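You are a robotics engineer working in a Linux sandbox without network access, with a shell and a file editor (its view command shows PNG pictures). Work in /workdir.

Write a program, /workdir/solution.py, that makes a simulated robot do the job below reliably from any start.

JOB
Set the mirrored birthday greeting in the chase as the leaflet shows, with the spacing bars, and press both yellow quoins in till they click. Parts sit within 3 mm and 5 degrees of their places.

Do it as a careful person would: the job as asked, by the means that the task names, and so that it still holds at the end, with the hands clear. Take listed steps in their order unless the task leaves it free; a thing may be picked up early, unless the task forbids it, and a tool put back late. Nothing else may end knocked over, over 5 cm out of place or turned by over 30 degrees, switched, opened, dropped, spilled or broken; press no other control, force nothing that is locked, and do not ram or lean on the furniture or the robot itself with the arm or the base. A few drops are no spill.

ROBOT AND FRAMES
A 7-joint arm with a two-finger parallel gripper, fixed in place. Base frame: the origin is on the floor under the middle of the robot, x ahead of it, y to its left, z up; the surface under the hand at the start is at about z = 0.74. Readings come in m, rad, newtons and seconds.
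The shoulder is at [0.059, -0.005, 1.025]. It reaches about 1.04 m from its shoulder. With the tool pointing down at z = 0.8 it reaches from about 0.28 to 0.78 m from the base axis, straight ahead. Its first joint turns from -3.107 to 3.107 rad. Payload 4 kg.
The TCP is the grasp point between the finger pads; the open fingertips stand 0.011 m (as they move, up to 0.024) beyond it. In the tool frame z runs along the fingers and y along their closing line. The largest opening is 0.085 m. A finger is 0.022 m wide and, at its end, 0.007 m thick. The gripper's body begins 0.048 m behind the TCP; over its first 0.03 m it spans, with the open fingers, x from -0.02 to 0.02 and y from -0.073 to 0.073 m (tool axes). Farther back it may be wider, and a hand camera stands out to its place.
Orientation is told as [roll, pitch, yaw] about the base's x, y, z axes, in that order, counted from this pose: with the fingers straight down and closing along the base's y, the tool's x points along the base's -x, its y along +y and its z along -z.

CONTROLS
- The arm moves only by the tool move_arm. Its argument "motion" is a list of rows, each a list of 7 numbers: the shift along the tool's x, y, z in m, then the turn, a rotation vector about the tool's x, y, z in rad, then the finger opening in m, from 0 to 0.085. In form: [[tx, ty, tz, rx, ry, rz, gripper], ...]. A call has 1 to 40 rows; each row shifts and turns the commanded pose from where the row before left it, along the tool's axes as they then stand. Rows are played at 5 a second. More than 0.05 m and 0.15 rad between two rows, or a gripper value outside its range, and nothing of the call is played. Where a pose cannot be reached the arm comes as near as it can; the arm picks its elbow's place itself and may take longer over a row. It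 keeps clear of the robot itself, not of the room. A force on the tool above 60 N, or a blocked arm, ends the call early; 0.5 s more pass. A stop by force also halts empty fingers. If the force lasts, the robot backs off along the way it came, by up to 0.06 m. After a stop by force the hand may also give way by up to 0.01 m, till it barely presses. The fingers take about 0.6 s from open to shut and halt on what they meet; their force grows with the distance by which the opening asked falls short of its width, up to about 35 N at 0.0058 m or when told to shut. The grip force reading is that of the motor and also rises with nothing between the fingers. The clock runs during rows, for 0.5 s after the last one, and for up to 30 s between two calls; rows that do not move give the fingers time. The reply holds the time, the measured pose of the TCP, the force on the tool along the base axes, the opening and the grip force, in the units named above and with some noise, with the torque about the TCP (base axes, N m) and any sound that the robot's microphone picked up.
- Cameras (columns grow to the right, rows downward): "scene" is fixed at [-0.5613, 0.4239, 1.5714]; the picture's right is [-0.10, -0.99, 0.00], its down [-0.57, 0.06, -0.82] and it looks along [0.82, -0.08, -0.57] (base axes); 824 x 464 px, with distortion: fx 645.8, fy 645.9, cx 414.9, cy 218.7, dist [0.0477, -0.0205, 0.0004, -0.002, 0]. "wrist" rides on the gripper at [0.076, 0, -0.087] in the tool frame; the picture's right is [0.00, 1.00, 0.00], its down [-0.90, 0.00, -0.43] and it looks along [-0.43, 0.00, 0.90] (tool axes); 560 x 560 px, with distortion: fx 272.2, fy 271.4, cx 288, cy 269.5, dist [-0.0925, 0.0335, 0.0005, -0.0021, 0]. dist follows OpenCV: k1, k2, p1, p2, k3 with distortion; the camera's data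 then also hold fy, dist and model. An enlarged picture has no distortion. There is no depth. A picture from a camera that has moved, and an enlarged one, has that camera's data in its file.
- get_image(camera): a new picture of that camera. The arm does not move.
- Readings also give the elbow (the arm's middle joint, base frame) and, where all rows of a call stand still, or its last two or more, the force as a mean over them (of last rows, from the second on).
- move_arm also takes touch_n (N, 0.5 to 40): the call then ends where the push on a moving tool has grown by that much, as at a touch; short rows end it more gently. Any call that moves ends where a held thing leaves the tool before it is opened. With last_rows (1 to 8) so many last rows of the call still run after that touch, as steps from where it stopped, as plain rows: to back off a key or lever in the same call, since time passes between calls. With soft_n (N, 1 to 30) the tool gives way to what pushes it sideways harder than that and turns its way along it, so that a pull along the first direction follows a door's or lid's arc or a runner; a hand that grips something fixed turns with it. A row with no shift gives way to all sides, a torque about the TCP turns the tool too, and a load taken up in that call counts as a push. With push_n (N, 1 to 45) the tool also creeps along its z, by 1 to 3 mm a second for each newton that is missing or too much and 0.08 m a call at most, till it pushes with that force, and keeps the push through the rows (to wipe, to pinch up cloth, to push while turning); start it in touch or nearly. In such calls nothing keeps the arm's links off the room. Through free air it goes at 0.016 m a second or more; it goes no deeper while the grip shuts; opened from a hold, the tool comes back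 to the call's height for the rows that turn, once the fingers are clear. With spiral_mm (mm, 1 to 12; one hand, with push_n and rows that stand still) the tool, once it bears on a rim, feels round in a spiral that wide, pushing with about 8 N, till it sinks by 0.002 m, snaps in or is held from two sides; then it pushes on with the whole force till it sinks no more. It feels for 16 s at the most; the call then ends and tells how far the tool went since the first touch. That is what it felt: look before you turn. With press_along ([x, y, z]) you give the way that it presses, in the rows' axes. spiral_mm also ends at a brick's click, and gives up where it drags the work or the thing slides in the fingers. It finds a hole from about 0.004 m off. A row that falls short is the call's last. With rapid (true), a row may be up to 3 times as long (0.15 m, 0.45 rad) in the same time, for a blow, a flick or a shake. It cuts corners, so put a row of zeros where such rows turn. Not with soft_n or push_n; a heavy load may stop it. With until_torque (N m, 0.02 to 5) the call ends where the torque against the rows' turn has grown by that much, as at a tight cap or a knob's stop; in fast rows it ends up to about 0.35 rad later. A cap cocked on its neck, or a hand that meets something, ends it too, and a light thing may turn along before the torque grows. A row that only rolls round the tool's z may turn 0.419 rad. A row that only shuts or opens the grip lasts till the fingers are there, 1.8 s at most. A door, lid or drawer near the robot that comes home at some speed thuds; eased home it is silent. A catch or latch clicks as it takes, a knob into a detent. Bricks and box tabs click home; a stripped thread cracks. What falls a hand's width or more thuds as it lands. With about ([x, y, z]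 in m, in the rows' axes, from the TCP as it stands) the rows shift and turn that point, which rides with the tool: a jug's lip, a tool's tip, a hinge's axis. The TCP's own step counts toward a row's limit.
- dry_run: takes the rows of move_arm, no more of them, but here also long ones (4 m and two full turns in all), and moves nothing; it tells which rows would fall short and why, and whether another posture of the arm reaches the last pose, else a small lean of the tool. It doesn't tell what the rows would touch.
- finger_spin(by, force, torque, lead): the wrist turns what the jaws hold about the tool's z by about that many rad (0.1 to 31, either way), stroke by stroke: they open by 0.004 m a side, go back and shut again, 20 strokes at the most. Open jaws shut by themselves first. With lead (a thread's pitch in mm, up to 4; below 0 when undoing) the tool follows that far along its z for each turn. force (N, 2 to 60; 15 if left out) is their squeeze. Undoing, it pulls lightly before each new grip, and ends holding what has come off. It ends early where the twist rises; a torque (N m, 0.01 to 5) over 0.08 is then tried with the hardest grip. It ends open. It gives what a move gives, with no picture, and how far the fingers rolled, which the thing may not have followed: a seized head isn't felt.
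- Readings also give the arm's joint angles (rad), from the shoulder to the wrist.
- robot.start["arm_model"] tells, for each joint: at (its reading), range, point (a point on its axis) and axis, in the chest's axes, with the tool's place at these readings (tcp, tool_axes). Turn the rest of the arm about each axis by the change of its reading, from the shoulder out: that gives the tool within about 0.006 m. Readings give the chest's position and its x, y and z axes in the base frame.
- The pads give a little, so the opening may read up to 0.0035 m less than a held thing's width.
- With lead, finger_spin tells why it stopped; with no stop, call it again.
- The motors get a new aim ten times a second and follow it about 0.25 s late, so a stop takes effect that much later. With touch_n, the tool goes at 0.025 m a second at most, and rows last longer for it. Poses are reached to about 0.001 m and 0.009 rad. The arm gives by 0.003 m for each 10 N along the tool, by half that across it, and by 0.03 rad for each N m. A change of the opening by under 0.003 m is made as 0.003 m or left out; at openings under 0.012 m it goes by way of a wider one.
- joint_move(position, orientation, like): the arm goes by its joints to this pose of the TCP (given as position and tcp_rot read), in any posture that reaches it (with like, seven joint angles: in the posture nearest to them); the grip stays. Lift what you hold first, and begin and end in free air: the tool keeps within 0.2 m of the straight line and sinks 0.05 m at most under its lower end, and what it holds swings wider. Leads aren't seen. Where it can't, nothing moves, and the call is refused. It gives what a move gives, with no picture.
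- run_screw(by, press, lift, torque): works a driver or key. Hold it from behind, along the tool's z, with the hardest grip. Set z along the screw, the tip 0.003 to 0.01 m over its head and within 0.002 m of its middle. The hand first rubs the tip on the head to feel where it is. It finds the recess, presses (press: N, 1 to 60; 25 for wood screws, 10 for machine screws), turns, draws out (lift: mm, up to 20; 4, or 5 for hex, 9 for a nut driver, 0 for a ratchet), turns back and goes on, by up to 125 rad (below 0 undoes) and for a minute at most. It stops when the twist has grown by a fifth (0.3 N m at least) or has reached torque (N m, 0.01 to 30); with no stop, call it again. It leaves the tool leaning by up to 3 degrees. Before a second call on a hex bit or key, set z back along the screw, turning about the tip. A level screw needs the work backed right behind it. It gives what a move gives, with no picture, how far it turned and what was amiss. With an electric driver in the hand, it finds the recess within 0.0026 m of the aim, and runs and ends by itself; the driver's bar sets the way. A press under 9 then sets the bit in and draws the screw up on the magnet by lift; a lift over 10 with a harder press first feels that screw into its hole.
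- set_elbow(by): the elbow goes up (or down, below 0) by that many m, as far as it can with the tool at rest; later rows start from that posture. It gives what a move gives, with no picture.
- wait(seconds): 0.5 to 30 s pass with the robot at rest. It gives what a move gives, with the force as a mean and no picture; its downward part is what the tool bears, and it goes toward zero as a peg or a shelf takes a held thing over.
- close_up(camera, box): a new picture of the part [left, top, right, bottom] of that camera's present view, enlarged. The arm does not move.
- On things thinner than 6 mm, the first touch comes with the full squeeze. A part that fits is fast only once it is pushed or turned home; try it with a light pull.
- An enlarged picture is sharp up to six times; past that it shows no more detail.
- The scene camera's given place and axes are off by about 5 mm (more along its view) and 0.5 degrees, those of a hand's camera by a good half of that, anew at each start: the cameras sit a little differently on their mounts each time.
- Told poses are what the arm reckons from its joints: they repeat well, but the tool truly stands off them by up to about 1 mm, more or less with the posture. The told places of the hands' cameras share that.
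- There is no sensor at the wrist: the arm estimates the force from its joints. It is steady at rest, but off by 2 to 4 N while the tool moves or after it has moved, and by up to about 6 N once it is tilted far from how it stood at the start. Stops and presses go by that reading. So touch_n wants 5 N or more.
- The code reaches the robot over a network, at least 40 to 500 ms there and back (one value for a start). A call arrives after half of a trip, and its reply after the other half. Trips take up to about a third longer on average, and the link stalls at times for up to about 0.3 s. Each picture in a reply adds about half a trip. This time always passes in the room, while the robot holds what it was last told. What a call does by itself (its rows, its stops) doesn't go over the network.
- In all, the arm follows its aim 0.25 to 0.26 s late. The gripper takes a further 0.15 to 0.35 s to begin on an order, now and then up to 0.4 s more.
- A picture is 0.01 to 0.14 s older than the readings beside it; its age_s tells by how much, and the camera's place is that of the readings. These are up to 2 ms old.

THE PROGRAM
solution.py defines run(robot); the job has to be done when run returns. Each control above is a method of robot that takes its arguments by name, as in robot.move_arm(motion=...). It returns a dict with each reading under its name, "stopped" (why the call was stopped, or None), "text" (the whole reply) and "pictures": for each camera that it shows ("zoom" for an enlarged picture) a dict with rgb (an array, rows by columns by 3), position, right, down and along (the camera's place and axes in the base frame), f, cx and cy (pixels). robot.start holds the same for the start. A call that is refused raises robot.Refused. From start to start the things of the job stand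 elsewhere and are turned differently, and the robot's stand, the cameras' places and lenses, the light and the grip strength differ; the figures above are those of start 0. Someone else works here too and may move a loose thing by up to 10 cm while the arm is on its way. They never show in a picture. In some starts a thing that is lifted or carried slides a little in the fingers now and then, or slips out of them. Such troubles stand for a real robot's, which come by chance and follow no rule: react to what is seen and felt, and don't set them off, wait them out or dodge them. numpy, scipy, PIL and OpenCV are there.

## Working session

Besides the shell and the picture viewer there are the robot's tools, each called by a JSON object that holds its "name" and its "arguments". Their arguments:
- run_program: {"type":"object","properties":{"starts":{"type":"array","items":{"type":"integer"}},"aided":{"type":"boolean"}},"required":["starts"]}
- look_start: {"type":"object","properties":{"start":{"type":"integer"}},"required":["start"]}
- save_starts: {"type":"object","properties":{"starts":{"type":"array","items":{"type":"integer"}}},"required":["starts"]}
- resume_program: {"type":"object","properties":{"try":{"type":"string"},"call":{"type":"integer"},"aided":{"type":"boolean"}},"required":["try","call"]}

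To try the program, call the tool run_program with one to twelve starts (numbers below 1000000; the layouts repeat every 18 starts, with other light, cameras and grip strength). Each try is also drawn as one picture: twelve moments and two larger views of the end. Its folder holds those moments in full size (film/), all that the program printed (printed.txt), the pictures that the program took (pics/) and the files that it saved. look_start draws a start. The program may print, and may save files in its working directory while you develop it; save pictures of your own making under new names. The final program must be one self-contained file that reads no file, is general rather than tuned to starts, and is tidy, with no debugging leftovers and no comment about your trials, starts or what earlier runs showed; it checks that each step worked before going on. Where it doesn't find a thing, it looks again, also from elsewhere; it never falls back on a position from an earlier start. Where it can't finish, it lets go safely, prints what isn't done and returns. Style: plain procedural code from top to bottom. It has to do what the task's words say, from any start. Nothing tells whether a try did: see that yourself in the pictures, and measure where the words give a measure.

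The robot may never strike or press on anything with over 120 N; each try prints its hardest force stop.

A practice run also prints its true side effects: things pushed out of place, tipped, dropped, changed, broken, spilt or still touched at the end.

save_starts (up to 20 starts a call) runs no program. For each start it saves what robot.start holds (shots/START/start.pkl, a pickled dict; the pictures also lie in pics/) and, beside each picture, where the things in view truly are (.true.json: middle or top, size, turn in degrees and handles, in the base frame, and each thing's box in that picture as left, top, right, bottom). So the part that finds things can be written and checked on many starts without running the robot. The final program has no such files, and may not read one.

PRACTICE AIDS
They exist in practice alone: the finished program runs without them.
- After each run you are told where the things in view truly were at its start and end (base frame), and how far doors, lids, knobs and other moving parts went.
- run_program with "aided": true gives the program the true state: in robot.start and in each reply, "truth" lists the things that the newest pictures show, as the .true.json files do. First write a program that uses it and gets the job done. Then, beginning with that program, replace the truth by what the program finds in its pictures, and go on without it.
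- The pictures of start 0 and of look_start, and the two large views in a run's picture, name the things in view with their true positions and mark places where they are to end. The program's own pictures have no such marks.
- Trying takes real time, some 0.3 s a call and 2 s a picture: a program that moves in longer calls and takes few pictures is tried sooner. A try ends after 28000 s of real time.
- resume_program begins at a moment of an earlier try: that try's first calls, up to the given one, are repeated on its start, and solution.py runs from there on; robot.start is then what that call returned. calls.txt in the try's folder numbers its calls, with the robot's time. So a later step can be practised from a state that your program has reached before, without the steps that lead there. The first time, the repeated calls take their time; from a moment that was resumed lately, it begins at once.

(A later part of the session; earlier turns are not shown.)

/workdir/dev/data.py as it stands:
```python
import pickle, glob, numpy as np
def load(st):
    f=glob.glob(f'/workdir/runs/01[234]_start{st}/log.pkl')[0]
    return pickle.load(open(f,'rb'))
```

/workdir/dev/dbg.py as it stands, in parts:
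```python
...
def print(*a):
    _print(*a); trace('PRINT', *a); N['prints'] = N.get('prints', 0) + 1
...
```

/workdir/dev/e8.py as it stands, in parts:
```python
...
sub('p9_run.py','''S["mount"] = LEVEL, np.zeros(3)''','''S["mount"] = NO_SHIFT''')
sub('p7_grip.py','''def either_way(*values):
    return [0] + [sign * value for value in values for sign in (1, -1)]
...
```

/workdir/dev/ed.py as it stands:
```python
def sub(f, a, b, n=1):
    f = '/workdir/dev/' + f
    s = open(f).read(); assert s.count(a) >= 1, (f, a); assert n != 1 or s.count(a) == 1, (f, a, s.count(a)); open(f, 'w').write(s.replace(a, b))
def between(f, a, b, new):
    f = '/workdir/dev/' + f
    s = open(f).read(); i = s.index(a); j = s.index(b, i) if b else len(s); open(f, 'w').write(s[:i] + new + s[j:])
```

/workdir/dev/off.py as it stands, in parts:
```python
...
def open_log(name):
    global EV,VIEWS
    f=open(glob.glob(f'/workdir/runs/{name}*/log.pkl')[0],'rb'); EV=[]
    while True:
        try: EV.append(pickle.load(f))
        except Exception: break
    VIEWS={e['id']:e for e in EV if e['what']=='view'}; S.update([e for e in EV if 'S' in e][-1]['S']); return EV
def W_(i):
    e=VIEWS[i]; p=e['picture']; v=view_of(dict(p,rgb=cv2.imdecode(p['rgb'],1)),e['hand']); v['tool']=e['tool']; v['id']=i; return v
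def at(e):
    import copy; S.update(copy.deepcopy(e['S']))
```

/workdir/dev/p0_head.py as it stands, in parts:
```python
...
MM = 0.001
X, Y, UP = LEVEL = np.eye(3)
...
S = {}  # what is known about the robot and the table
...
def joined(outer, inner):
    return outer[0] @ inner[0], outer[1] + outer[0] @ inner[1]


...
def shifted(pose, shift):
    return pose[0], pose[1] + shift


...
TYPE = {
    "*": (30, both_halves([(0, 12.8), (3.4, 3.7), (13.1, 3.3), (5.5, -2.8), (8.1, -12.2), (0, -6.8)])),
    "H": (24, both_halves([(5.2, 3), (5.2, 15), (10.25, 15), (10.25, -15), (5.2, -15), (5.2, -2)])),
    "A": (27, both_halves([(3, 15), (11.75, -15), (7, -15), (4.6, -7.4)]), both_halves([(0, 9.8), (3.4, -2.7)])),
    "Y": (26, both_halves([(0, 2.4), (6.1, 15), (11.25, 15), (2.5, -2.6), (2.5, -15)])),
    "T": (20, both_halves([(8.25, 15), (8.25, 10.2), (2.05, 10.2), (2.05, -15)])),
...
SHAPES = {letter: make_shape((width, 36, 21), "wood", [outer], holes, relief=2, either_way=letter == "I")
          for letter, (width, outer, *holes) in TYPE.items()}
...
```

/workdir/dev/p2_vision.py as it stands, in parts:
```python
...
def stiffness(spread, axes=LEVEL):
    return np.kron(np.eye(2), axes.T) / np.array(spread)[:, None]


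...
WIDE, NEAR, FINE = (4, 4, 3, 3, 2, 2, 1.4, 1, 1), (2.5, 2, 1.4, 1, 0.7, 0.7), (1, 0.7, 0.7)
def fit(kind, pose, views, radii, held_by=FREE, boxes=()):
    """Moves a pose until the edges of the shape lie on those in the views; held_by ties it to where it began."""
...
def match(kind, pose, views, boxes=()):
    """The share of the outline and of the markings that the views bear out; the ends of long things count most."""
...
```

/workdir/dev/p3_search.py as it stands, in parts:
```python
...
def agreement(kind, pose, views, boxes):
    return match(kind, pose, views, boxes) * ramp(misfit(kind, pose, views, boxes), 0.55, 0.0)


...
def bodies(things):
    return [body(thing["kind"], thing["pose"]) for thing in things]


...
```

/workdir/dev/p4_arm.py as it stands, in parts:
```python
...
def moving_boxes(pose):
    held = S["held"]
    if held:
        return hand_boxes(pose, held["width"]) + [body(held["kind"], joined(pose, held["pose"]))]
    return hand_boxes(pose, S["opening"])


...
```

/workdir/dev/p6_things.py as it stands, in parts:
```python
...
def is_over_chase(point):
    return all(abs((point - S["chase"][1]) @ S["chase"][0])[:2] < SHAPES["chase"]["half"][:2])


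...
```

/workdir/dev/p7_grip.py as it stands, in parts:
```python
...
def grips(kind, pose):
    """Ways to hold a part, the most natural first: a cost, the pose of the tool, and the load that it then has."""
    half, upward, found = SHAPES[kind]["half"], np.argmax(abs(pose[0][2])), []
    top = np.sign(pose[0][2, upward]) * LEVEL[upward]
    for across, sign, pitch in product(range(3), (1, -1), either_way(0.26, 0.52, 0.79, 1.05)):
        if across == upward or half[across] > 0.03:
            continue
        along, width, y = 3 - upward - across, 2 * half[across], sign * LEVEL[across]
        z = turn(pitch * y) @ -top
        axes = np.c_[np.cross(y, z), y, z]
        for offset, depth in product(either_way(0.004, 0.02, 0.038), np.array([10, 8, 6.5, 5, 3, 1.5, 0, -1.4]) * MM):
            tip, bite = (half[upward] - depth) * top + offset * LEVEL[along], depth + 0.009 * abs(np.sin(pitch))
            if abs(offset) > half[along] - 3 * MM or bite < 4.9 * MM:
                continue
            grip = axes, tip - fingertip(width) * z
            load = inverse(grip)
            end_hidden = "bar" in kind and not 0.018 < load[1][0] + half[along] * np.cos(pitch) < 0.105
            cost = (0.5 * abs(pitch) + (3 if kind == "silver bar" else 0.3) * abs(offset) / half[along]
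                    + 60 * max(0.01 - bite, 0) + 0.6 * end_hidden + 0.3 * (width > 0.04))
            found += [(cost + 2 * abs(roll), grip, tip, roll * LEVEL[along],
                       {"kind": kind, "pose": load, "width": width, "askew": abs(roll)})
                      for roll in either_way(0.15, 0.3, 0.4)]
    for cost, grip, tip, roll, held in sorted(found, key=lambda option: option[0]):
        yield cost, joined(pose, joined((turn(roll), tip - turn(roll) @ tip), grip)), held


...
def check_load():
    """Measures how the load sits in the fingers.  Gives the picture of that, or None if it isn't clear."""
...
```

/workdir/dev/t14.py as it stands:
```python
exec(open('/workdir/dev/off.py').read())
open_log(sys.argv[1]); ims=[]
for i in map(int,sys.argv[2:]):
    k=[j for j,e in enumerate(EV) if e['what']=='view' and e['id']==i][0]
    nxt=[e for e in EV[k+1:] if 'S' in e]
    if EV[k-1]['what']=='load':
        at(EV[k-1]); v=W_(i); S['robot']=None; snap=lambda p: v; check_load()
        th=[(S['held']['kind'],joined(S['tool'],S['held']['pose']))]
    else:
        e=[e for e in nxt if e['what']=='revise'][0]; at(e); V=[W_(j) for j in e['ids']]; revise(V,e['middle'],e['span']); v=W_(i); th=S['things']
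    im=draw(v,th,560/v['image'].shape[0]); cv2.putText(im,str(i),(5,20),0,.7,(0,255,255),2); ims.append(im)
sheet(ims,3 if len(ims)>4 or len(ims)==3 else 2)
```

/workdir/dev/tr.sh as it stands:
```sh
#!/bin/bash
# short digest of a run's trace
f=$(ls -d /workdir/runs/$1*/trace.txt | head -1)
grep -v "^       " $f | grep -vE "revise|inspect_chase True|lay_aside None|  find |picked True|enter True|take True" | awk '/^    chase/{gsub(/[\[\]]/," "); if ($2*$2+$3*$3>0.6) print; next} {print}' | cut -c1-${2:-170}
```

```bash
cd /workdir/dev; ./tr.sh 028_start54 200 | head -120
```

```text
  gauge (np.True_, np.float64(0.7395986111281214), array([1.74, 0.33, 6.78]), array([0.55, 0.29, 0.75]))
STEP 0 call 61 slot 0 * None None cpu 14
  examine *:0.81 at(434.7,407.7,20.4) y-79.0 t0
  pick *:0.81 at(434.7,407.7,20.4) y-79.0 t0 lean 0 w 36 open 54 askew 0 tip [0.  0.  0.5]
    load 27 True shift [-0.84 -0.63  0.72] turn [ 0.    0.82 -0.22]
STEP 1 call 79 slot 0 * *:0.95 in(76.1,27.6,6.5) y0.0 t0 [ -7.44 -12.05  -0.  ] cpu 15
  push_for (0, array([76.06, -3.95,  4.  ]), array([ 0.  , 15.34,  0.  ]), 90)
  push_for (0, array([47.56, 39.6 ,  4.  ]), array([10.74,  0.  ,  0.  ]), 0)
STEP 2 call 91 slot 1 H None None cpu 15
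  examine H:0.88 at(305.5,551.3,20.1) y-32.2 t0
  pick H:0.88 at(305.5,551.3,20.1) y-32.2 t0 lean 0 w 36 open 54 askew 0 tip [0.  0.  0.5]
    load 34 True shift [ 1.35 -0.41  2.14] turn [-0.02 -0.75  0.07]
STEP 3 call 112 slot 1 H H:0.83 in(49.3,27.8,6.5) y-0.1 t0 [ -7.2  -11.82  -0.  ] cpu 16
  push_for (0, array([49.33, -3.7 ,  4.  ]), array([ 0. , 15.1,  0. ]), 90)
  push_for (0, array([23.83, 39.6 ,  4.  ]), array([10.47, -0.  ,  0.  ]), 0)
STEP 4 call 124 slot 2 A None None cpu 17
  examine A:0.87 at(400.0,541.2,20.4) y139.9 t0
  pick A:0.87 at(400.0,541.2,20.4) y139.9 t0 lean 0 w 36 open 54 askew 0 tip [0.  0.  0.5]
    load 41 True shift [ 0.79 -0.45  2.22] turn [-0.01  0.58  0.  ]
STEP 5 call 143 slot 2 A A:0.90 in(24.2,27.3,6.5) y0.3 t0 [ -6.83 -12.36  -0.  ] cpu 18
  push_for (0, array([24.25, -4.2 ,  4.  ]), array([ 0. , 15.6,  0. ]), 90)
  push_for (0, array([-2.75, 39.6 ,  4.  ]), array([10.05,  0.  , -0.  ]), 0)
STEP 6 call 156 slot 3 P None None cpu 19
  examine P:0.80 at(217.1,527.7,20.1) y13.0 t0
  pick P:0.80 at(217.1,527.7,20.1) y13.0 t0 lean 0 w 36 open 54 askew 0 tip [0.  0.  0.5]
    load 48 True shift [ 0.45 -0.78 -0.39] turn [ 0.    0.36 -0.17]
STEP 7 call 176 slot 3 P P:0.81 in(0.5,27.6,6.5) y0.1 t0 [ -6.55 -11.99  -0.  ] cpu 20
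  push_for (0, array([ 0.47, -3.88,  4.  ]), array([ 0.  , 15.28,  0.  ]), 90)
  push_for (0, array([-23.53,  39.6 ,   4.  ]), array([ 9.83,  0.  , -0.  ]), 0)
STEP 8 call 189 slot 4 P None None cpu 21
  examine P:0.65 at(616.8,17.1,16.4) y-175.5 t19
  pick P:0.65 at(616.8,17.1,16.4) y-175.5 t19 lean 19 w 36 open 54 askew 0 tip [0.  0.  0.5]
    load 55 True shift [ 0.04 -0.72 -0.41] turn [ 0.02  0.05 -0.4 ]
STEP 9 call 207 slot 4 P P:1.02 in(-21.0,28.0,6.5) y-0.6 t0 [ -7.14 -11.75  -0.  ] cpu 22
  push_for (0, array([-20.96,  -3.54,   4.  ]), array([ 0.  , 14.94, -0.  ]), 90)
  push_for (0, array([-44.96,  39.6 ,   4.  ]), array([10.26,  0.  , -0.  ]), 0)
STEP 10 call 219 slot 5 Y None None cpu 23
  examine Y:0.85 at(345.6,440.1,20.1) y148.2 t1
  pick Y:0.85 at(345.6,440.1,20.1) y148.2 t1 lean 1 w 36 open 54 askew 0 tip [0.  0.  0.5]
    load 62 True shift [ 0.78 -0.56 -0.33] turn [-0.    2.13 -0.  ]
STEP 11 call 238 slot 5 Y Y:1.02 in(-45.6,27.6,6.5) y0.0 t0 [ -8.08 -12.04  -0.  ] cpu 24
  push_for (0, array([-45.57,  -3.94,   4.  ]), array([ 0.  , 15.34, -0.  ]), 90)
  push_for (0, array([-72.07,  39.6 ,   4.  ]), array([11.37,  0.  ,  0.  ]), 0)
STEP 12 call 251 slot 6 * None None cpu 24
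  examine *:0.81 at(733.0,-142.6,11.1) y148.1 t0
  pick *:0.81 at(733.0,-142.6,11.1) y148.1 t0 lean 0 w 36 open 54 askew 0 tip [0.  0.  0.5]
    load 69 True shift [ 0.59 -0.42  4.47] turn [-0.01  1.06 -0.01]
    load 70 True shift [ 0.03 -0.2   0.62] turn [ 0.   -0.15 -0.04]
    chase  -0.75 -0.55  -0.01
STEP 13 call 273 slot 6 * *:0.99 in(-71.9,28.0,6.5) y0.0 t0 [ -6.42 -11.63  -0.  ] cpu 26
  push_for (0, array([-71.91,  -3.52,   4.  ]), array([ 0.  , 14.92, -0.  ]), 90)
  push_for (0, array([-100.41,   39.6 ,   16.5 ]), array([ 9.71, -0.  ,  0.  ]), 0)
STEP 14 call 286 slot 7 brown bar None None cpu 26
  examine bro:0.71 at(808.6,154.7,15.9) y136.1 t0
  pick bro:0.71 at(808.6,154.7,15.9) y136.1 t0 lean 15 w 12 open 30 askew 0 tip [20.   0.   0.5]
    load 77 True shift [-0.49 -0.41  0.99] turn [ 0.   -0.4   0.09]
    load 78 True shift [-2.96 -0.33  0.01] turn [0.   1.15 0.1 ]
STEP 15 call 307 slot 7 brown bar bro:0.69 in(3.2,-1.5,3.0) y-180.0 t0 [ -5.78 -17.17  -0.01] cpu 28
  push_for (0, array([  3.22, -17.01,   9.49]), array([-0.  , 20.41, -0.  ]), 0)
  push_for (0.055, array([-123.28,    8.6 ,    9.49]), array([ 9.08, -0.  ,  0.  ]), 90)
STEP 16 call 320 slot 8 B None None cpu 28
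  examine B:0.78 at(414.2,487.3,20.1) y-25.2 t0
  pick B:0.78 at(414.2,487.3,20.1) y-25.2 t0 lean 0 w 36 open 54 askew 0 tip [0.  0.  0.5]
    load 85 True shift [ 0.43 -0.3   0.39] turn [ 0.01 -0.17 -0.09]
STEP 17 call 341 slot 8 B B:0.69 in(80.2,-20.7,6.5) y-0.2 t0 [ -7.33 -12.37  -0.01] cpu 30
  push_for (0, array([ 80.25, -48.23,  16.49]), array([-0.  , 15.63, -0.  ]), 0)
  push_for (0, array([55.75, -8.4 ,  3.99]), array([10.56, -0.  ,  0.  ]), 0)
STEP 18 call 353 slot 9 I None None cpu 30
  examine I:0.70 at(185.1,427.7,6.3) y52.6 t90
  pick I:0.70 at(185.1,427.7,6.3) y52.6 t90 lean 0 w 21 open 39 askew 0 tip [2. 0. 0.]
PRINT The grip on the letter I missed.
  picked False
  take False
STEP 19 call 372 slot 9 I None None cpu 33
  examine I:0.69 at(185.4,428.8,6.5) y-7.7 t90
  pick I:0.69 at(185.4,428.8,6.5) y-7.7 t90 lean 0 w 21 open 39 askew 0 tip [2. 0. 0.]
PRINT The grip on the letter I missed.
  picked False
  take False
STEP 20 call 395 slot 9 I None None cpu 37
  examine I:0.69 at(184.9,430.5,6.5) y-62.7 t89
  pick I:0.69 at(184.9,430.5,6.5) y-62.7 t89 lean 15 w 21 open 39 askew 0 tip [-1.  0.  0.]
PRINT The grip on the letter I missed.
  picked False
  take False
STEP 21 call 418 slot 9 I None None cpu 41
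  examine I:0.77 at(185.1,432.2,6.8) y-161.6 t90
  pick I:0.77 at(185.1,432.2,6.8) y-161.6 t90 lean 15 w 21 open 39 askew 0 tip [-1.  0.  0.]
PRINT The grip on the letter I missed.
  picked False
  take False
STEP 22 call 437 slot 9 I None None cpu 45
  examine I:0.72 at(185.7,434.0,6.4) y-156.4 t90
  pick I:0.72 at(185.7,434.0,6.4) y-156.4 t90 lean 15 w 21 open 33 askew 0 tip [-1. -4.  0.]
PRINT The grip on the letter I missed.
  picked False
  take False
STEP 23 call 458 slot 9 I None None cpu 48
  examine I:0.70 at(185.2,435.7,6.3) y93.9 t91
  pick I:0.70 at(185.2,435.7,6.3) y93.9 t91 lean 1 w 21 open 33 askew 0 tip [ 2. -4.  0.]
PRINT The grip on the letter I missed.
  picked False
  take False
STEP 24 call 480 slot 9 I None None cpu 52
  examine I:0.75 at(185.1,436.5,6.4) y-86.9 t89
  pick I:0.75 at(185.1,436.5,6.4) y-86.9 t89 lean 1 w 21 open 33 askew 0 tip [ 2. -4.  0.]
PRINT The grip on the letter I missed.
  picked False
  take False
STEP 25 call 500 slot 9 I None None cpu 55
  examine I:0.72 at(184.8,437.6,6.4) y-101.6 t89
  pick I:0.72 at(184.8,437.6,6.4) y-101.6 t89 lean 15 w 21 open 39 askew 0 tip [-3. -4.  0.]
PRINT The grip on the letter I missed.
  picked False
  take False
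STEP 26 call 518 slot 9 I None None cpu 59
  examine I:0.72 at(184.4,439.3,6.5) y94.0 t90
  pick I:0.72 at(184.4,439.3,6.5) y94.0 t90 lean 15 w 21 open 39 askew 0 tip [-1. -4.  0.]
PRINT The grip on the letter I missed.
  picked False
```

```bash
cd /workdir/dev; awk '/^STEP 18/,/^STEP 21/' /workdir/runs/028_start54/trace.txt | cut -c1-200; python3 t14.py 028_start54 90 91 92 93
```

```text
STEP 18 call 353 slot 9 I None None cpu 30
       354 move 15 t 720.6 p [272.7 394.  842.5] F [-0.3, -0.2, -0.1] w 0.0852 j [-0.06  0.7 ]  
       356 move 10 t 723.3 p [122.2 357.1 842.7] F [0.0, 0.1, 0.6] w 0.0852 j [-0.09  0.36]  
    revise [90, 91] 0.14 0.3s 22 > 22 I:0.75 at(185.2,427.7,6.6) y-44.5 t89
       358 move 17 t 728.0 p [205.8 565.9 842.4] F [1.0, 0.9, 0.2] w 0.0852 j [-0.48  1.79]  
       359 set_ 0 t 729.1 p [205.3 566.  843. ] F [0.5, 0.6, -0.2] w 0.0852 j [-0.36  1.85]  
       361 move 13 t 732.4 p [269.3 315.7 842.1] F [1.1, 0.9, -0.5] w 0.0852 j [-0.39  2.12]  
    revise [90, 91, 92, 93] 0.14 0.5s 22 > 22 I:0.70 at(185.1,427.7,6.3) y52.6 t90
  examine I:0.70 at(185.1,427.7,6.3) y52.6 t90
  find I:0.70 at(185.1,427.7,6.3) y52.6 t90
  pick I:0.70 at(185.1,427.7,6.3) y52.6 t90 lean 0 w 21 open 39 askew 0 tip [2. 0. 0.]
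       363 move 27 t 740.5 p [185.7 427.5 798.8] F [0.8, 0.4, 0.1] w 0.0391 j [ 0.52 -0.73]  
       364 set_ 0 t 741.6 p [185.4 427.5 799.3] F [1.1, 0.4, 0.4] w 0.0391 j [ 0.43 -0.81]  
       365 move 11 touch_n=7 t 744.4 p [186.  426.9 768.4] F [1.5, 1.2, 0.9] w 0.0391 j [ 0.39 -0.78]  
       366 move 3 t 746.2 p [186.  426.8 768.4] F [1.4, 1.1, 1.0] w 0.0233 j [ 0.39 -0.78]  
       367 move 3 t 747.8 p [186.  426.8 768.4] F [1.4, 1.1, 1.0] w 0.0391 j [ 0.39 -0.78]  
       368 move 6 t 749.6 p [185.9 426.9 813.4] F [0.3, 1.7, -0.7] w 0.0391 j [ 0.44 -0.83]  
PRINT The grip on the letter I missed.
  picked False
  take False
  lay_aside None
       369 move 19 t 754.0 p [544.5 205.3 913.7] F [0.6, 0.6, -0.5] w 0.0852 j [0.36 0.3 ]  
       371 move 10 t 756.8 p [469.8 335.2 912.6] F [0.5, 0.1, -0.3] w 0.0852 j [0.36 0.02]  
    chase [-0.08 -0.01] -0.01
    revise [94, 95] 0.27 0.6s 22 > 22 *:1.06 in(-65.9,39.9,6.5) y0.1 t0 | *:1.03 in(83.7,40.0,6.5) y0.2 t0 | Y:1.02 in(-37.9,40.0,6.5) y-0.3 t0 | P:0.99 in(6.9,40.0,6.5) y-0.4 t0 | H:0.99 in(56.6,40.0
  inspect_chase True
STEP 19 call 372 slot 9 I None None cpu 33
       373 move 14 t 760.9 p [213.8 337.1 843. ] F [1.6, 2.1, -0.3] w 0.0852 j [ 0.21 -0.07]  
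       375 move 10 t 763.7 p [ 90.7 431.  843.1] F [0.4, 1.8, 0.2] w 0.0852 j [ 0.22 -0.42]  
    revise [96, 97] 0.14 0.1s 22 > 22 I:0.74 at(185.4,428.9,6.8) y50.0 t90
       377 move 17 t 767.9 p [306.  496.5 842.5] F [0.9, 0.1, -0.7] w 0.0852 j [-0.21  1.25]  
       379 move 13 t 771.2 p [149.8 293.  843.1] F [1.3, 1.0, 0.2] w 0.0852 j [-0.24  1.05]  
    revise [96, 97, 98, 99] 0.14 0.2s 22 > 22 I:0.71 at(185.4,428.8,6.5) y-10.7 t90
       381 move 17 t 775.6 p [269.3 295.1 843.3] F [-0.6, 0.9, 0.8] w 0.0852 j [0.21 0.11]  
       383 move 14 t 779.3 p [ 34.4 475.  843.2] F [0.6, 0.6, -0.1] w 0.0852 j [ 0.2  -0.56]  
    revise [96, 97, 98, 99, 100, 101] 0.14 0.5s 22 > 22 I:0.69 at(185.4,428.8,6.5) y-7.7 t90
  examine I:0.69 at(185.4,428.8,6.5) y-7.7 t90
  find I:0.69 at(185.4,428.8,6.5) y-7.7 t90
  pick I:0.69 at(185.4,428.8,6.5) y-7.7 t90 lean 0 w 21 open 39 askew 0 tip [2. 0. 0.]
       385 move 20 t 786.1 p [184.8 428.4 799.1] F [-0.1, 0.5, 0.2] w 0.0389 j [-0.41  1.57]  
       386 set_ 0 t 787.3 p [184.8 428.4 798.8] F [-0.1, 1.5, -0.2] w 0.0389 j [-0.26  1.7 ]  
       387 move 11 touch_n=7 t 790.0 p [184.8 428.7 768.1] F [-0.1, 0.9, -0.7] w 0.0389 j [-0.24  1.67]  
       388 move 3 t 791.6 p [184.9 428.8 768.2] F [-0.2, 0.9, -0.3] w 0.0233 j [-0.24  1.67]  
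       389 move 3 t 793.2 p [184.9 428.7 768.3] F [0.0, 0.9, -0.7] w 0.0391 j [-0.24  1.67]  
       390 move 6 t 795.0 p [184.9 428.7 812.4] F [0.6, 1.0, -0.6] w 0.0391 j [-0.28  1.7 ]  
PRINT The grip on the letter I missed.
  picked False
  take False
  lay_aside None
       391 move 25 t 800.6 p [544.8 205.2 911.6] F [0.7, 0.6, 0.2] w 0.0852 j [0.46 0.36]  
       392 set_ 0 t 801.9 p [544.8 204.7 911.7] F [0.3, 0.5, 1.1] w 0.0852 j [0.27 0.27]  
       394 move 10 t 804.6 p [471.  335.5 912.9] F [0.3, -0.1, 0.4] w 0.0852 j [ 0.26 -0.04]  
    chase [-0.07  0.06] 0.01
    revise [102, 103] 0.27 0.4s 22 > 22 *:1.04 in(-65.9,39.9,6.5) y0.2 t0 | Y:1.02 in(-37.9,39.9,6.5) y-0.2 t0 | *:1.01 in(83.7,40.0,6.5) y0.2 t0 | P:1.00 in(-14.1,39.9,6.5) y-0.4 t0 | A:0.99 in(31.0,
  inspect_chase True
STEP 20 call 395 slot 9 I None None cpu 37
       396 move 16 t 809.0 p [122.1 360.2 843.2] F [0.1, 1.6, -0.1] w 0.0852 j [ 0.36 -1.27]  
       398 move 10 t 811.7 p [143.5 513.9 842.8] F [0.9, 0.0, 0.0] w 0.0852 j [ 0.36 -1.3 ]  
    revise [104, 105] 0.14 0.4s 22 > 22 I:0.66 at(184.8,430.6,6.3) y97.3 t91
       400 move 17 t 816.2 p [306.8 359.2 844.6] F [0.1, 1.0, -0.7] w 0.0852 j [-0.06  0.42]  
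       402 move 13 t 819.6 p [ 50.7 392.3 843.7] F [-0.4, 0.3, -0.7] w 0.0852 j [-0.09 -0.22]  
    revise [104, 105, 106, 107] 0.14 0.7s 22 > 22 I:0.72 at(184.9,430.5,6.3) y-44.6 t90
       404 move 17 t 824.4 p [112.6 290.1 844.2] F [-0.3, 0.8, 0.0] w 0.0852 j [ 0.36 -1.28]  
       406 move 14 t 828.0 p [152.5 581.  842.6] F [0.4, -0.4, -0.4] w 0.0852 j [ 0.34 -1.35]  
       407 set_ 0 t 829.3 p [152.9 581.8 843.4] F [-0.3, 1.0, -0.8] w 0.0852 j [ 0.12 -1.48]  
    revise [104, 105, 106, 107, 108, 109] 0.14 1.1s 22 > 23 I:0.69 at(184.9,430.5,6.5) y-62.7 t89 | T:0.22 at(107.7,367.4,10.2) y45.4 t180
  examine I:0.69 at(184.9,430.5,6.5) y-62.7 t89
  find I:0.69 at(184.9,430.5,6.5) y-62.7 t89
  pick I:0.69 at(184.9,430.5,6.5) y-62.7 t89 lean 15 w 21 open 39 askew 0 tip [-1.  0.  0.]
       409 move 29 t 839.9 p [178.7 430.6 800.2] F [0.0, 0.9, -0.4] w 0.0396 j [-0.52  0.99]  
       410 set_ 0 t 841.3 p [178.7 430.5 800.6] F [-0.1, 1.2, 0.4] w 0.0396 j [-0.21  1.2 ]  
       411 move 11 touch_n=7 t 844.1 p [178.3 429.8 770.1] F [-0.4, 1.1, -0.1] w 0.0396 j [-0.15  1.15]  
       412 move 3 t 845.7 p [178.3 429.8 771.6] F [-0.4, 1.1, 0.0] w 0.0233 j [-0.15  1.15]  
       413 move 3 t 847.3 p [178.3 430.  770.3] F [0.3, 0.6, 0.9] w 0.0391 j [-0.15  1.15]  
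       414 move 6 t 849.1 p [178.3 430.6 815.8] F [0.9, 1.1, 0.1] w 0.0391 j [-0.22  1.23]  
PRINT The grip on the letter I missed.
  picked False
  take False
  lay_aside None
       415 move 27 t 855.1 p [544.1 205.6 914.1] F [-0.1, 0.6, 0.4] w 0.0852 j [0.3  0.28]  
       417 move 10 t 857.9 p [470.3 336.4 912.2] F [1.1, 0.2, -0.2] w 0.0852 j [ 0.28 -0.02]  
    chase [0.08 0.14] 0.01
    revise [110, 111] 0.27 0.6s 23 > 23 Y:1.03 in(-37.9,39.9,6.5) y-0.5 t0 | *:1.02 in(-65.8,39.9,6.5) y0.1 t0 | *:0.99 in(83.8,39.9,6.5) y0.2 t0 | P:0.97 in(-14.1,39.9,6.5) y-0.5 t0 | H:0.97 in(56.6,
  inspect_chase True
STEP 21 call 418 slot 9 I None None cpu 41
```

View /workdir/v/a.png

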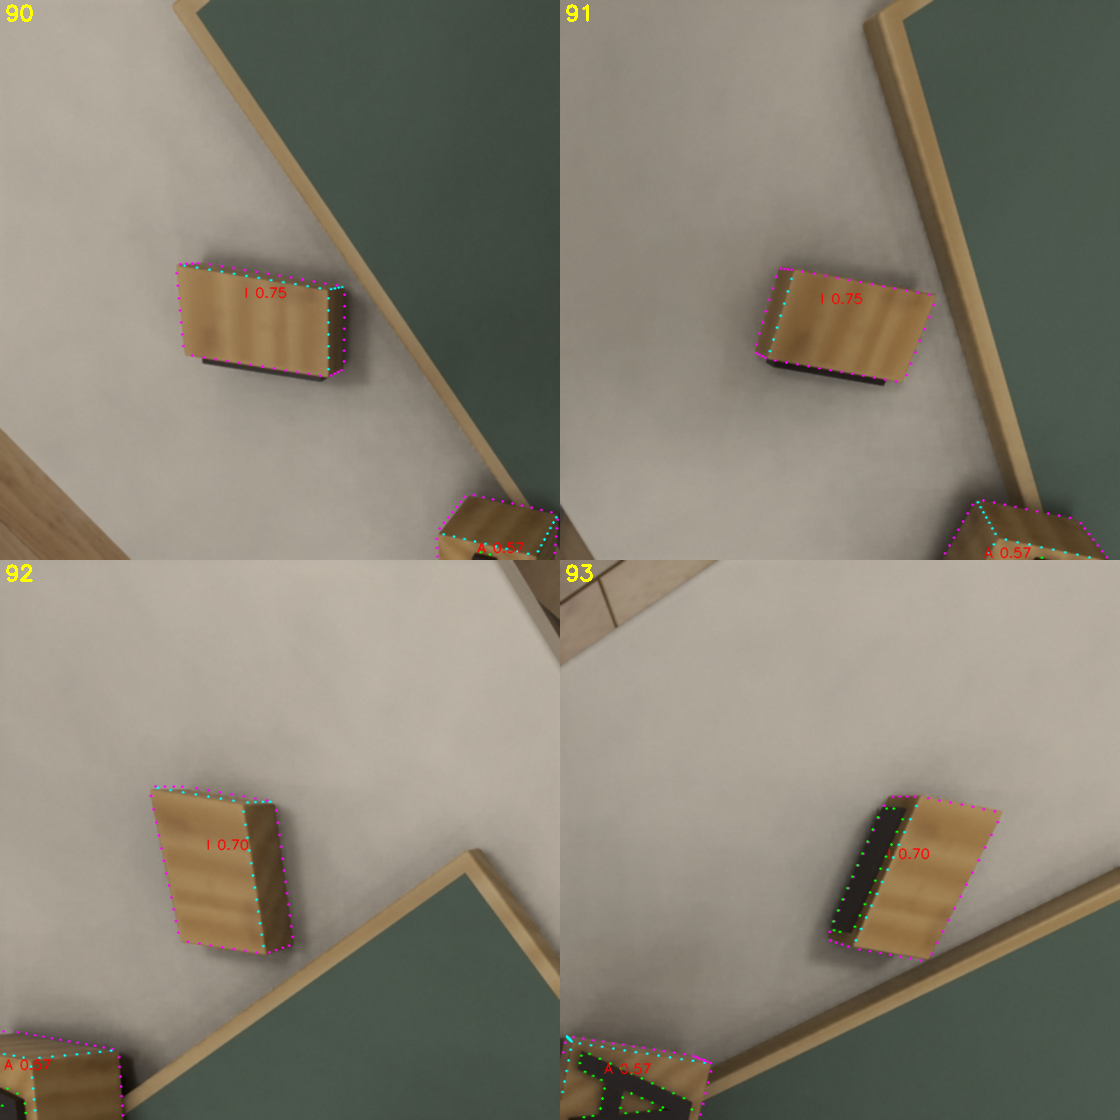

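```bash
cd /workdir/dev; cat > e9.py <<'EOF'
from ed import *
sub('p7_grip.py','''        along, width, y = 3 - upward - across, 2 * half[across], sign * LEVEL[across]
''','''        relief = SHAPES[kind]["relief"] * (across == 2)
        along, width, y = 3 - upward - across, 2 * half[across] + relief, sign * LEVEL[across]
''')
sub('p7_grip.py','''            tip, bite = (half[upward] - depth) * top + offset * LEVEL[along], depth + 0.009 * abs(np.sin(pitch))
''','''            tip = (half[upward] - depth) * top + offset * LEVEL[along] + relief / 2 * UP
            bite = depth + 0.009 * abs(np.sin(pitch))
''')
EOF
python3 e9.py; ./tr.sh 028_start61 170 | grep -v "push_for (0, \|examine [A-Z*]:0.[6-9]" | awk '/^STEP 2[0-9]/{f=1} f' | head -150
```

```text
STEP 20 call 383 slot 10 R None None cpu 35
  pick R:0.71 at(314.4,-437.9,11.0) y-123.7 t1 lean 1 w 36 open 54 askew 0 tip [0.  0.  0.5]
    load 103 True shift [-0.39  0.8   1.25] turn [ 0.01  1.73 -0.1 ]
STEP 21 call 401 slot 10 R R:0.79 in(47.1,-20.6,6.5) y0.3 t0 [ -5.97 -12.29  -0.  ] cpu 36
STEP 22 call 418 slot 11 T None None cpu 39
  pick T:0.84 at(548.4,300.5,20.5) y9.8 t0 lean 0 w 36 open 54 askew 0 tip [0.  0.  0.5]
    load 112 True shift [0.3  0.77 1.3 ] turn [-0.    0.43  0.06]
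STEP 23 call 438 slot 11 T T:0.76 in(25.0,-20.9,6.5) y0.3 t0 [ -6.64 -12.55  -0.  ] cpu 40
STEP 24 call 455 slot 12 H None None cpu 43
  pick H:0.63 at(626.1,302.5,12.6) y21.1 t91 lean 1 w 21 open 39 askew 0 tip [2. 0. 0.]
PRINT The grip on the letter H missed.
  picked False
  take False
STEP 25 call 486 slot 12 H None None cpu 48
  pick H:0.67 at(624.7,302.1,12.5) y83.3 t90 lean 1 w 36 open 54 askew 0 tip [2. 0. 0.]
  enter False
    load 137 True shift [-0.58  0.1  -0.1 ] turn [ 0.02 -0.88 -0.24]
STEP 26 call 514 slot 12 H None None cpu 53
  pick H:0.74 at(536.4,296.3,21.2) y91.4 t90 lean 30 w 36 open 54 askew 0 tip [ 2.  0. -0.]
  enter False
    load 146 True shift [ 0.12 -0.41  0.55] turn [-0.   -0.01 -0.11]
STEP 27 call 541 slot 12 H None None cpu 55
  pick H:0.89 at(537.2,295.8,20.1) y120.1 t0 lean 0 w 36 open 54 askew 0 tip [0.  0.  0.5]
    load 151 True shift [-0.03  0.98  0.38] turn [-0.   -0.2   0.19]
STEP 28 call 562 slot 12 H H:0.74 in(2.9,-20.5,6.5) y0.2 t0 [ -6.65 -12.15  -0.  ] cpu 57
STEP 29 call 574 slot 13 D None None cpu 58
  pick D:0.82 at(409.9,-258.1,19.9) y-57.7 t1 lean 1 w 36 open 54 askew 0 tip [0.  0.  0.5]
    load 158 True shift [0.73 0.72 0.11] turn [-0.01 -0.31  0.23]
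STEP 30 call 596 slot 7 brown bar bro:0.65 in(8.8,15.5,3.0) y179.4 t0 [-0.25 -1.05  0.  ] cpu 61
  push_for None
  drag_for None
STEP 31 call 612 slot 14 A None None cpu 64
  pick A:0.87 at(433.0,112.9,19.9) y146.3 t0 lean 0 w 36 open 48 askew 0 tip [0.  0.  0.5]
    load 169 True shift [ 0.26 -0.67 -0.27] turn [-0.    0.48 -0.1 ]
STEP 32 call 632 slot 14 A A:0.80 in(-48.7,-20.6,6.5) y-0.2 t0 [ -7.79 -12.23  -0.  ] cpu 66
STEP 33 call 649 slot 15 Y None None cpu 68
  pick Y:0.88 at(448.9,174.8,20.3) y147.3 t0 lean 0 w 36 open 54 askew 0 tip [0.  0.  0.5]
    load 178 True shift [ 0.92 -0.44  0.74] turn [-0.    0.4   0.08]
STEP 34 call 669 slot 15 Y Y:0.91 in(-74.2,-21.0,6.5) y0.1 t0 [ -6.69 -12.58  -0.  ] cpu 70
STEP 35 call 687 slot 16 red bar None None cpu 73
  examine red:0.67 at(499.5,-212.5,8.1) y-89.5 t91
  pick red:0.67 at(499.5,-212.5,8.1) y-89.5 t91 lean 1 w 14 open 26 askew 0 tip [-1.5 -4.   0. ]
  enter False
    load 189 True shift [0.49 0.43 1.07] turn [ 0.02 -0.75 -0.16]
STEP 36 call 715 slot 16 red bar None None cpu 78
  examine red:0.84 at(539.7,303.5,16.6) y78.1 t0
  pick red:0.84 at(539.7,303.5,16.6) y78.1 t0 lean 0 w 16 open 34 askew 0 tip [ 0. 38. -1.]
    load 196 True shift [0.17 0.32 1.12] turn [0.   1.06 0.39]
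    load 197 True shift [-0.12  0.36 -0.1 ] turn [ 0.   -0.05 -0.05]
STEP 37 call 738 slot 16 red bar red:0.97 in(-88.7,-4.0,3.0) y179.7 t0 [  0.61 -19.65  -0.  ] cpu 82
  push_for (0.055, array([-84.74, -83.  ,   9.5 ]), array([-0. , 15.1, -0. ]), 180)
STEP 38 call 750 slot 16 red bar red:0.90 in(-88.5,8.8,3.0) y179.9 t0 [ 1.01 -6.77 -0.  ] cpu 84
STEP 39 call 764 slot 17 silver bar None None cpu 87
  examine sil:0.91 at(528.1,-361.4,15.8) y89.2 t0
  pick sil:0.91 at(528.1,-361.4,15.8) y89.2 t0 lean 0 w 14 open 32 askew 0 tip [ 0.  0. -1.]
    load 212 True shift [0.19 0.87 1.19] turn [ 0.01  1.7  -0.15]
    load 213 True shift [ 0.66 -1.35  0.83] turn [-0.01 -0.71  0.03]
    load 214 True shift [-0.22  1.41  0.68] turn [ 0.01 -0.59 -0.01]
    load 215 True shift [0.32 0.11 0.72] turn [-0.   -0.34  0.12]
STEP 40 call 790 slot 17 silver bar sil:1.09 in(0.1,-48.7,3.0) y179.7 t0 [  0.1 -15.9  -0. ] cpu 90
  push_for None
  drag_for 0.008345500246304587
STEP 41 call 804 slot 17 silver bar sil:1.07 in(0.3,-40.0,3.0) y-179.0 t0 [ 0.18 -8.22 -0.  ] cpu 94
  push_for (0.055, array([  0.31, -83.  ,   9.5 ]), array([-0. ,  8.9, -0. ]), 180)
STEP 42 call 817 slot 18 quoin None None cpu 97
  examine quo:0.90 at(412.3,-402.2,17.9) y134.7 t0
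  pick quo:0.90 at(412.3,-402.2,17.9) y134.7 t0 lean 15 w 16 open 34 askew 0 tip [0. 0. 2.]
    load 228 False shift [0. 0. 0.] turn [0. 0. 0.]
  enter False
    load 229 False shift [0. 0. 0.] turn [0. 0. 0.]
STEP 43 call 842 slot 18 quoin None None cpu 102
  examine quo:0.88 at(421.1,-335.3,17.8) y109.4 t0
  pick quo:0.88 at(421.1,-335.3,17.8) y109.4 t0 lean 15 w 16 open 34 askew 0 tip [0. 0. 2.]
    load 236 False shift [0. 0. 0.] turn [0. 0. 0.]
  enter False
    load 237 False shift [0. 0. 0.] turn [0. 0. 0.]
STEP 44 call 865 slot 18 quoin None None cpu 107
  examine quo:0.90 at(544.0,-275.1,17.8) y150.5 t0
  pick quo:0.90 at(544.0,-275.1,17.8) y150.5 t0 lean 15 w 16 open 34 askew 0 tip [0. 0. 2.]
    load 244 False shift [0. 0. 0.] turn [0. 0. 0.]
  enter False
    load 245 False shift [0. 0. 0.] turn [0. 0. 0.]
STEP 45 call 884 slot 18 quoin None None cpu 110
  examine quo:0.91 at(484.6,-365.7,17.7) y150.1 t0
  pick quo:0.91 at(484.6,-365.7,17.7) y150.1 t0 lean 15 w 16 open 34 askew 0 tip [0. 0. 2.]
    load 250 False shift [0. 0. 0.] turn [0. 0. 0.]
  enter False
    load 251 False shift [0. 0. 0.] turn [0. 0. 0.]
STEP 46 call 903 slot 18 quoin None None cpu 113
  examine quo:0.91 at(541.5,-274.8,17.7) y149.9 t0
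  pick quo:0.91 at(541.5,-274.8,17.7) y149.9 t0 lean 15 w 16 open 34 askew 0 tip [0. 0. 2.]
    load 256 False shift [0. 0. 0.] turn [0. 0. 0.]
  enter False
    load 257 False shift [0. 0. 0.] turn [0. 0. 0.]
STEP 47 call 926 slot 18 quoin None None cpu 118
  examine quo:0.91 at(486.1,-366.1,17.7) y150.1 t0
  pick quo:0.91 at(486.1,-366.1,17.7) y150.1 t0 lean 15 w 16 open 34 askew 0 tip [0. 0. 2.]
    load 264 False shift [0. 0. 0.] turn [0. 0. 0.]
  enter False
    load 265 False shift [0. 0. 0.] turn [0. 0. 0.]
STEP 48 call 949 slot 18 quoin None None cpu 122
  examine quo:0.90 at(542.4,-274.8,18.2) y150.0 t0
  pick quo:0.90 at(542.4,-274.8,18.2) y150.0 t0 lean 15 w 16 open 34 askew 0 tip [0. 0. 2.]
    load 272 False shift [0. 0. 0.] turn [0. 0. 0.]
  enter False
    load 273 False shift [0. 0. 0.] turn [0. 0. 0.]
STEP 49 call 972 slot 18 quoin None None cpu 127
  examine quo:0.92 at(485.9,-365.8,17.5) y150.1 t0
  pick quo:0.92 at(485.9,-365.8,17.5) y150.1 t0 lean 15 w 16 open 34 askew 0 tip [0. 0. 2.]
    load 280 False shift [0. 0. 0.] turn [0. 0. 0.]
  enter False
    load 281 False shift [0. 0. 0.] turn [0. 0. 0.]
STEP 50 call 991 slot 18 quoin None None cpu 130
  examine quo:0.90 at(543.0,-275.3,17.8) y149.9 t0
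  pick quo:0.90 at(543.0,-275.3,17.8) y149.9 t0 lean 15 w 16 open 34 askew 0 tip [0. 0. 2.]
    load 286 False shift [0. 0. 0.] turn [0. 0. 0.]
  enter False
    load 287 False shift [0. 0. 0.] turn [0. 0. 0.]
STEP 51 call 1014 slot 18 quoin None None cpu 134
  examine quo:0.91 at(484.1,-366.1,17.8) y150.1 t0
  pick quo:0.91 at(484.1,-366.1,17.8) y150.1 t0 lean 15 w 16 open 34 askew 0 tip [0. 0. 2.]
    load 294 False shift [0. 0. 0.] turn [0. 0. 0.]
  enter False
    load 295 False shift [0. 0. 0.] turn [0. 0. 0.]
STEP 52 call 1037 slot 18 quoin None None cpu 139
  examine quo:0.90 at(542.3,-274.7,18.3) y150.1 t0
  pick quo:0.90 at(542.3,-274.7,18.3) y150.1 t0 lean 15 w 16 open 34 askew 0 tip [0. 0. 2.]
    load 302 False shift [0. 0. 0.] turn [0. 0. 0.]
  enter False
    load 303 False shift [0. 0. 0.] turn [0. 0. 0.]
STEP 53 call 1060 slot 18 quoin None None cpu 144
  examine quo:0.89 at(486.1,-366.3,18.2) y149.8 t0
  pick quo:0.89 at(486.1,-366.3,18.2) y149.8 t0 lean 15 w 16 open 34 askew 0 tip [0. 0. 2.]
    load 310 False shift [0. 0. 0.] turn [0. 0. 0.]
  enter False
    load 311 False shift [0. 0. 0.] turn [0. 0. 0.]
STEP 54 call 1079 slot 18 quoin None None cpu 147
  examine quo:0.91 at(543.6,-275.6,17.7) y150.0 t0
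  pick quo:0.91 at(543.6,-275.6,17.7) y150.0 t0 lean 15 w 16 open 34 askew 0 tip [0. 0. 2.]
    load 316 False shift [0. 0. 0.] turn [0. 0. 0.]
  enter False
    load 317 False shift [0. 0. 0.] turn [0. 0. 0.]
STEP 55 call 1102 slot 18 quoin None None cpu 151
  examine quo:0.89 at(485.2,-365.6,18.1) y150.2 t0
  pick quo:0.89 at(485.2,-365.6,18.1) y150.2 t0 lean 15 w 16 open 34 askew 0 tip [0. 0. 2.]
    load 324 False shift [0. 0. 0.] turn [0. 0. 0.]
  enter False
    load 325 False shift [0. 0. 0.] turn [0. 0. 0.]
STEP 56 call 1125 slot 18 quoin None None cpu 155
  examine quo:0.91 at(542.5,-275.0,17.6) y149.9 t0
```

```bash
cd /workdir/dev; python3 t14.py 028_start61 226 228 229 236
```

```text
(no output)
```

View /workdir/v/a.png

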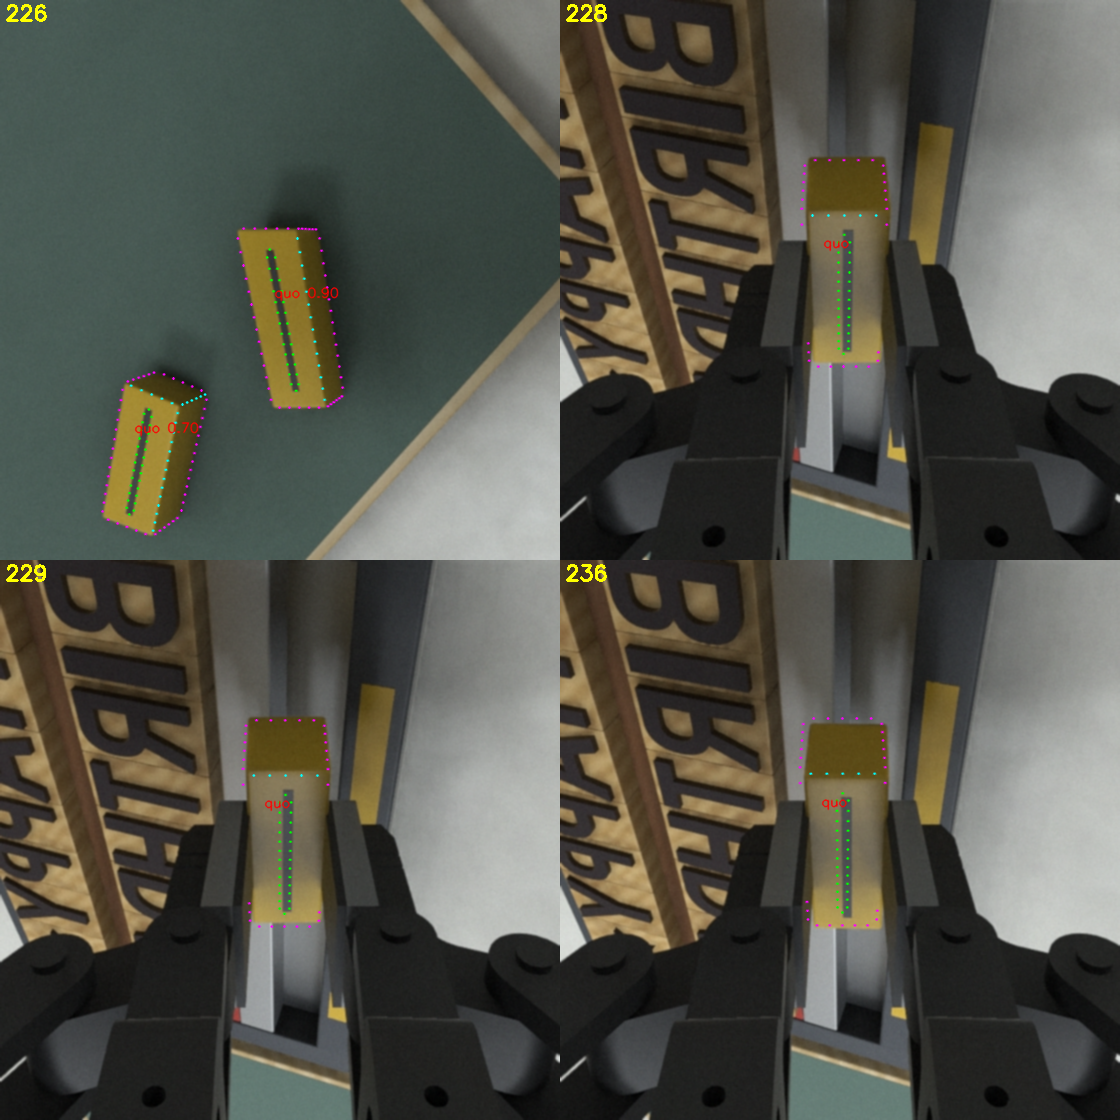

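```bash
cd /workdir/dev; cat > t26.py <<'EOF'
exec(open('/workdir/dev/off.py').read())
for run in sys.argv[1:]:
    open_log(run); T=[];A=[];M={}
    for e in [e for e in EV if e['what']=='load']:
        at(e); v=W_(e['id'])
        if not is_over_chase(S['tool'][1]): continue
        snap=lambda p: v; ok=check_load()
        boxes = bodies(S["things"]) + moving_boxes(S["tool"])[-1:]; C=S['chase']
        st=stiffness([MM, MM, 1e-5, 1e-4, 1e-4, 0.003])
        m=match('chase',fit('chase',C,[v],NEAR,st,boxes),[v],boxes); T.append(m)
        A.append([match('chase',fit('chase',shifted(C,C[0]@d),[v],NEAR,st,boxes),[v],boxes) for d in ([.014,0,0],[-.014,0,0],[.03,0,0],[0,.014,0],[0,-.014,0],[.005,0,0],[0,.005,0])])
        k=S['held']['kind']; M.setdefault(k if k not in TYPE else 'let',[]).append((m,agreement(k,joined(S['tool'],S['held']['pose']),[v],boxes[:-1])))
    print(run,'true',np.percentile(T,[0,10,50,100]),'alias med',np.median(A,axis=0),'max',np.max(A,axis=0))
    print('    ',{k:np.round(np.min(v,axis=0),2).tolist() for k,v in M.items()})
EOF
python3 t26.py 028_start54 028_start61 023_start36 023_start39 023_start43 023_start47 024_start39 022_start24 022_start25 022_start33
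```

```text
028_start54 true [0.57 0.65 0.81 0.91] alias med [0.36 0.58 0.17 0.34 0.49 0.35 0.34] max [0.42 0.67 0.33 0.6  0.81 0.72 0.65]
     {'let': [0.57, 0.51], 'brown bar': [0.86, 0.74]}
028_start61 true [0.52 0.7  0.79 0.94] alias med [0.54 0.39 0.33 0.2  0.2  0.49 0.2 ] max [0.87 0.77 0.53 0.7  0.83 0.63 0.61]
     {'let': [0.52, 0.43], 'brown bar': [0.87, 0.5], 'red bar': [0.82, 0.86], 'silver bar': [0.82, 0.74], 'quoin': [0.74, 0.01]}
023_start36 true [0.02 0.14 0.85 0.93] alias med [0.31 0.63 0.2  0.36 0.54 0.34 0.42] max [0.67 0.71 0.33 0.42 0.83 0.64 0.54]
     {'let': [0.02, 0.46], 'brown bar': [0.9, 0.73]}
023_start39 true [0.61 0.73 0.88 0.94] alias med [0.64 0.37 0.39 0.44 0.38 0.38 0.47] max [0.86 0.65 0.66 0.64 0.87 0.7  0.69]
     {'let': [0.61, 0.58], 'brown bar': [0.84, 0.81], 'red bar': [0.81, 0.85], 'silver bar': [0.86, 0.85]}
023_start43 true [0.75 0.76 0.77 0.78] alias med [0.32 0.74 0.25 0.25 0.74 0.42 0.41] max [0.36 0.8  0.27 0.35 0.81 0.5  0.62]
     {'let': [0.75, 0.63]}
023_start47 true [0.39 0.56 0.86 0.92] alias med [0.69 0.37 0.39 0.52 0.72 0.24 0.55] max [0.87 0.78 0.62 0.69 0.81 0.51 0.72]
     {'let': [0.39, 0.34], 'brown bar': [0.88, 0.56]}
024_start39 true [0.79 0.8  0.83 0.88] alias med [0.47 0.44 0.37 0.22 0.13 0.49 0.18] max [0.55 0.52 0.38 0.36 0.17 0.57 0.25]
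     {'quoin': [0.79, 0.69]}Traceback (most recent call last):
  File "/workdir/dev/t26.py", line 13, in <module>
    print(run,'true',np.percentile(T,[0,10,50,100]),'alias med',np.median(A,axis=0),'max',np.max(A,axis=0))
                     ~~~~~~~~~~~~~^^^^^^^^^^^^^^^^^
    return _quantile_unchecked(
        a, q, axis, out, overwrite_input, method, keepdims, weights)
    return _ureduce(a,
                    func=_quantile_ureduce_func,
    ...<5 lines>...
                    overwrite_input=overwrite_input,
                    method=method)
    r = func(a, **kwargs)
    result = _quantile(arr,
                       quantiles=q,
    ...<2 lines>...
                       out=out,
                       weights=wgt)
    slices_having_nans = np.isnan(arr[-1, ...])
                                  ~~~^^^^^^^^^
IndexError: index -1 is out of bounds for axis 0 with size 0
```

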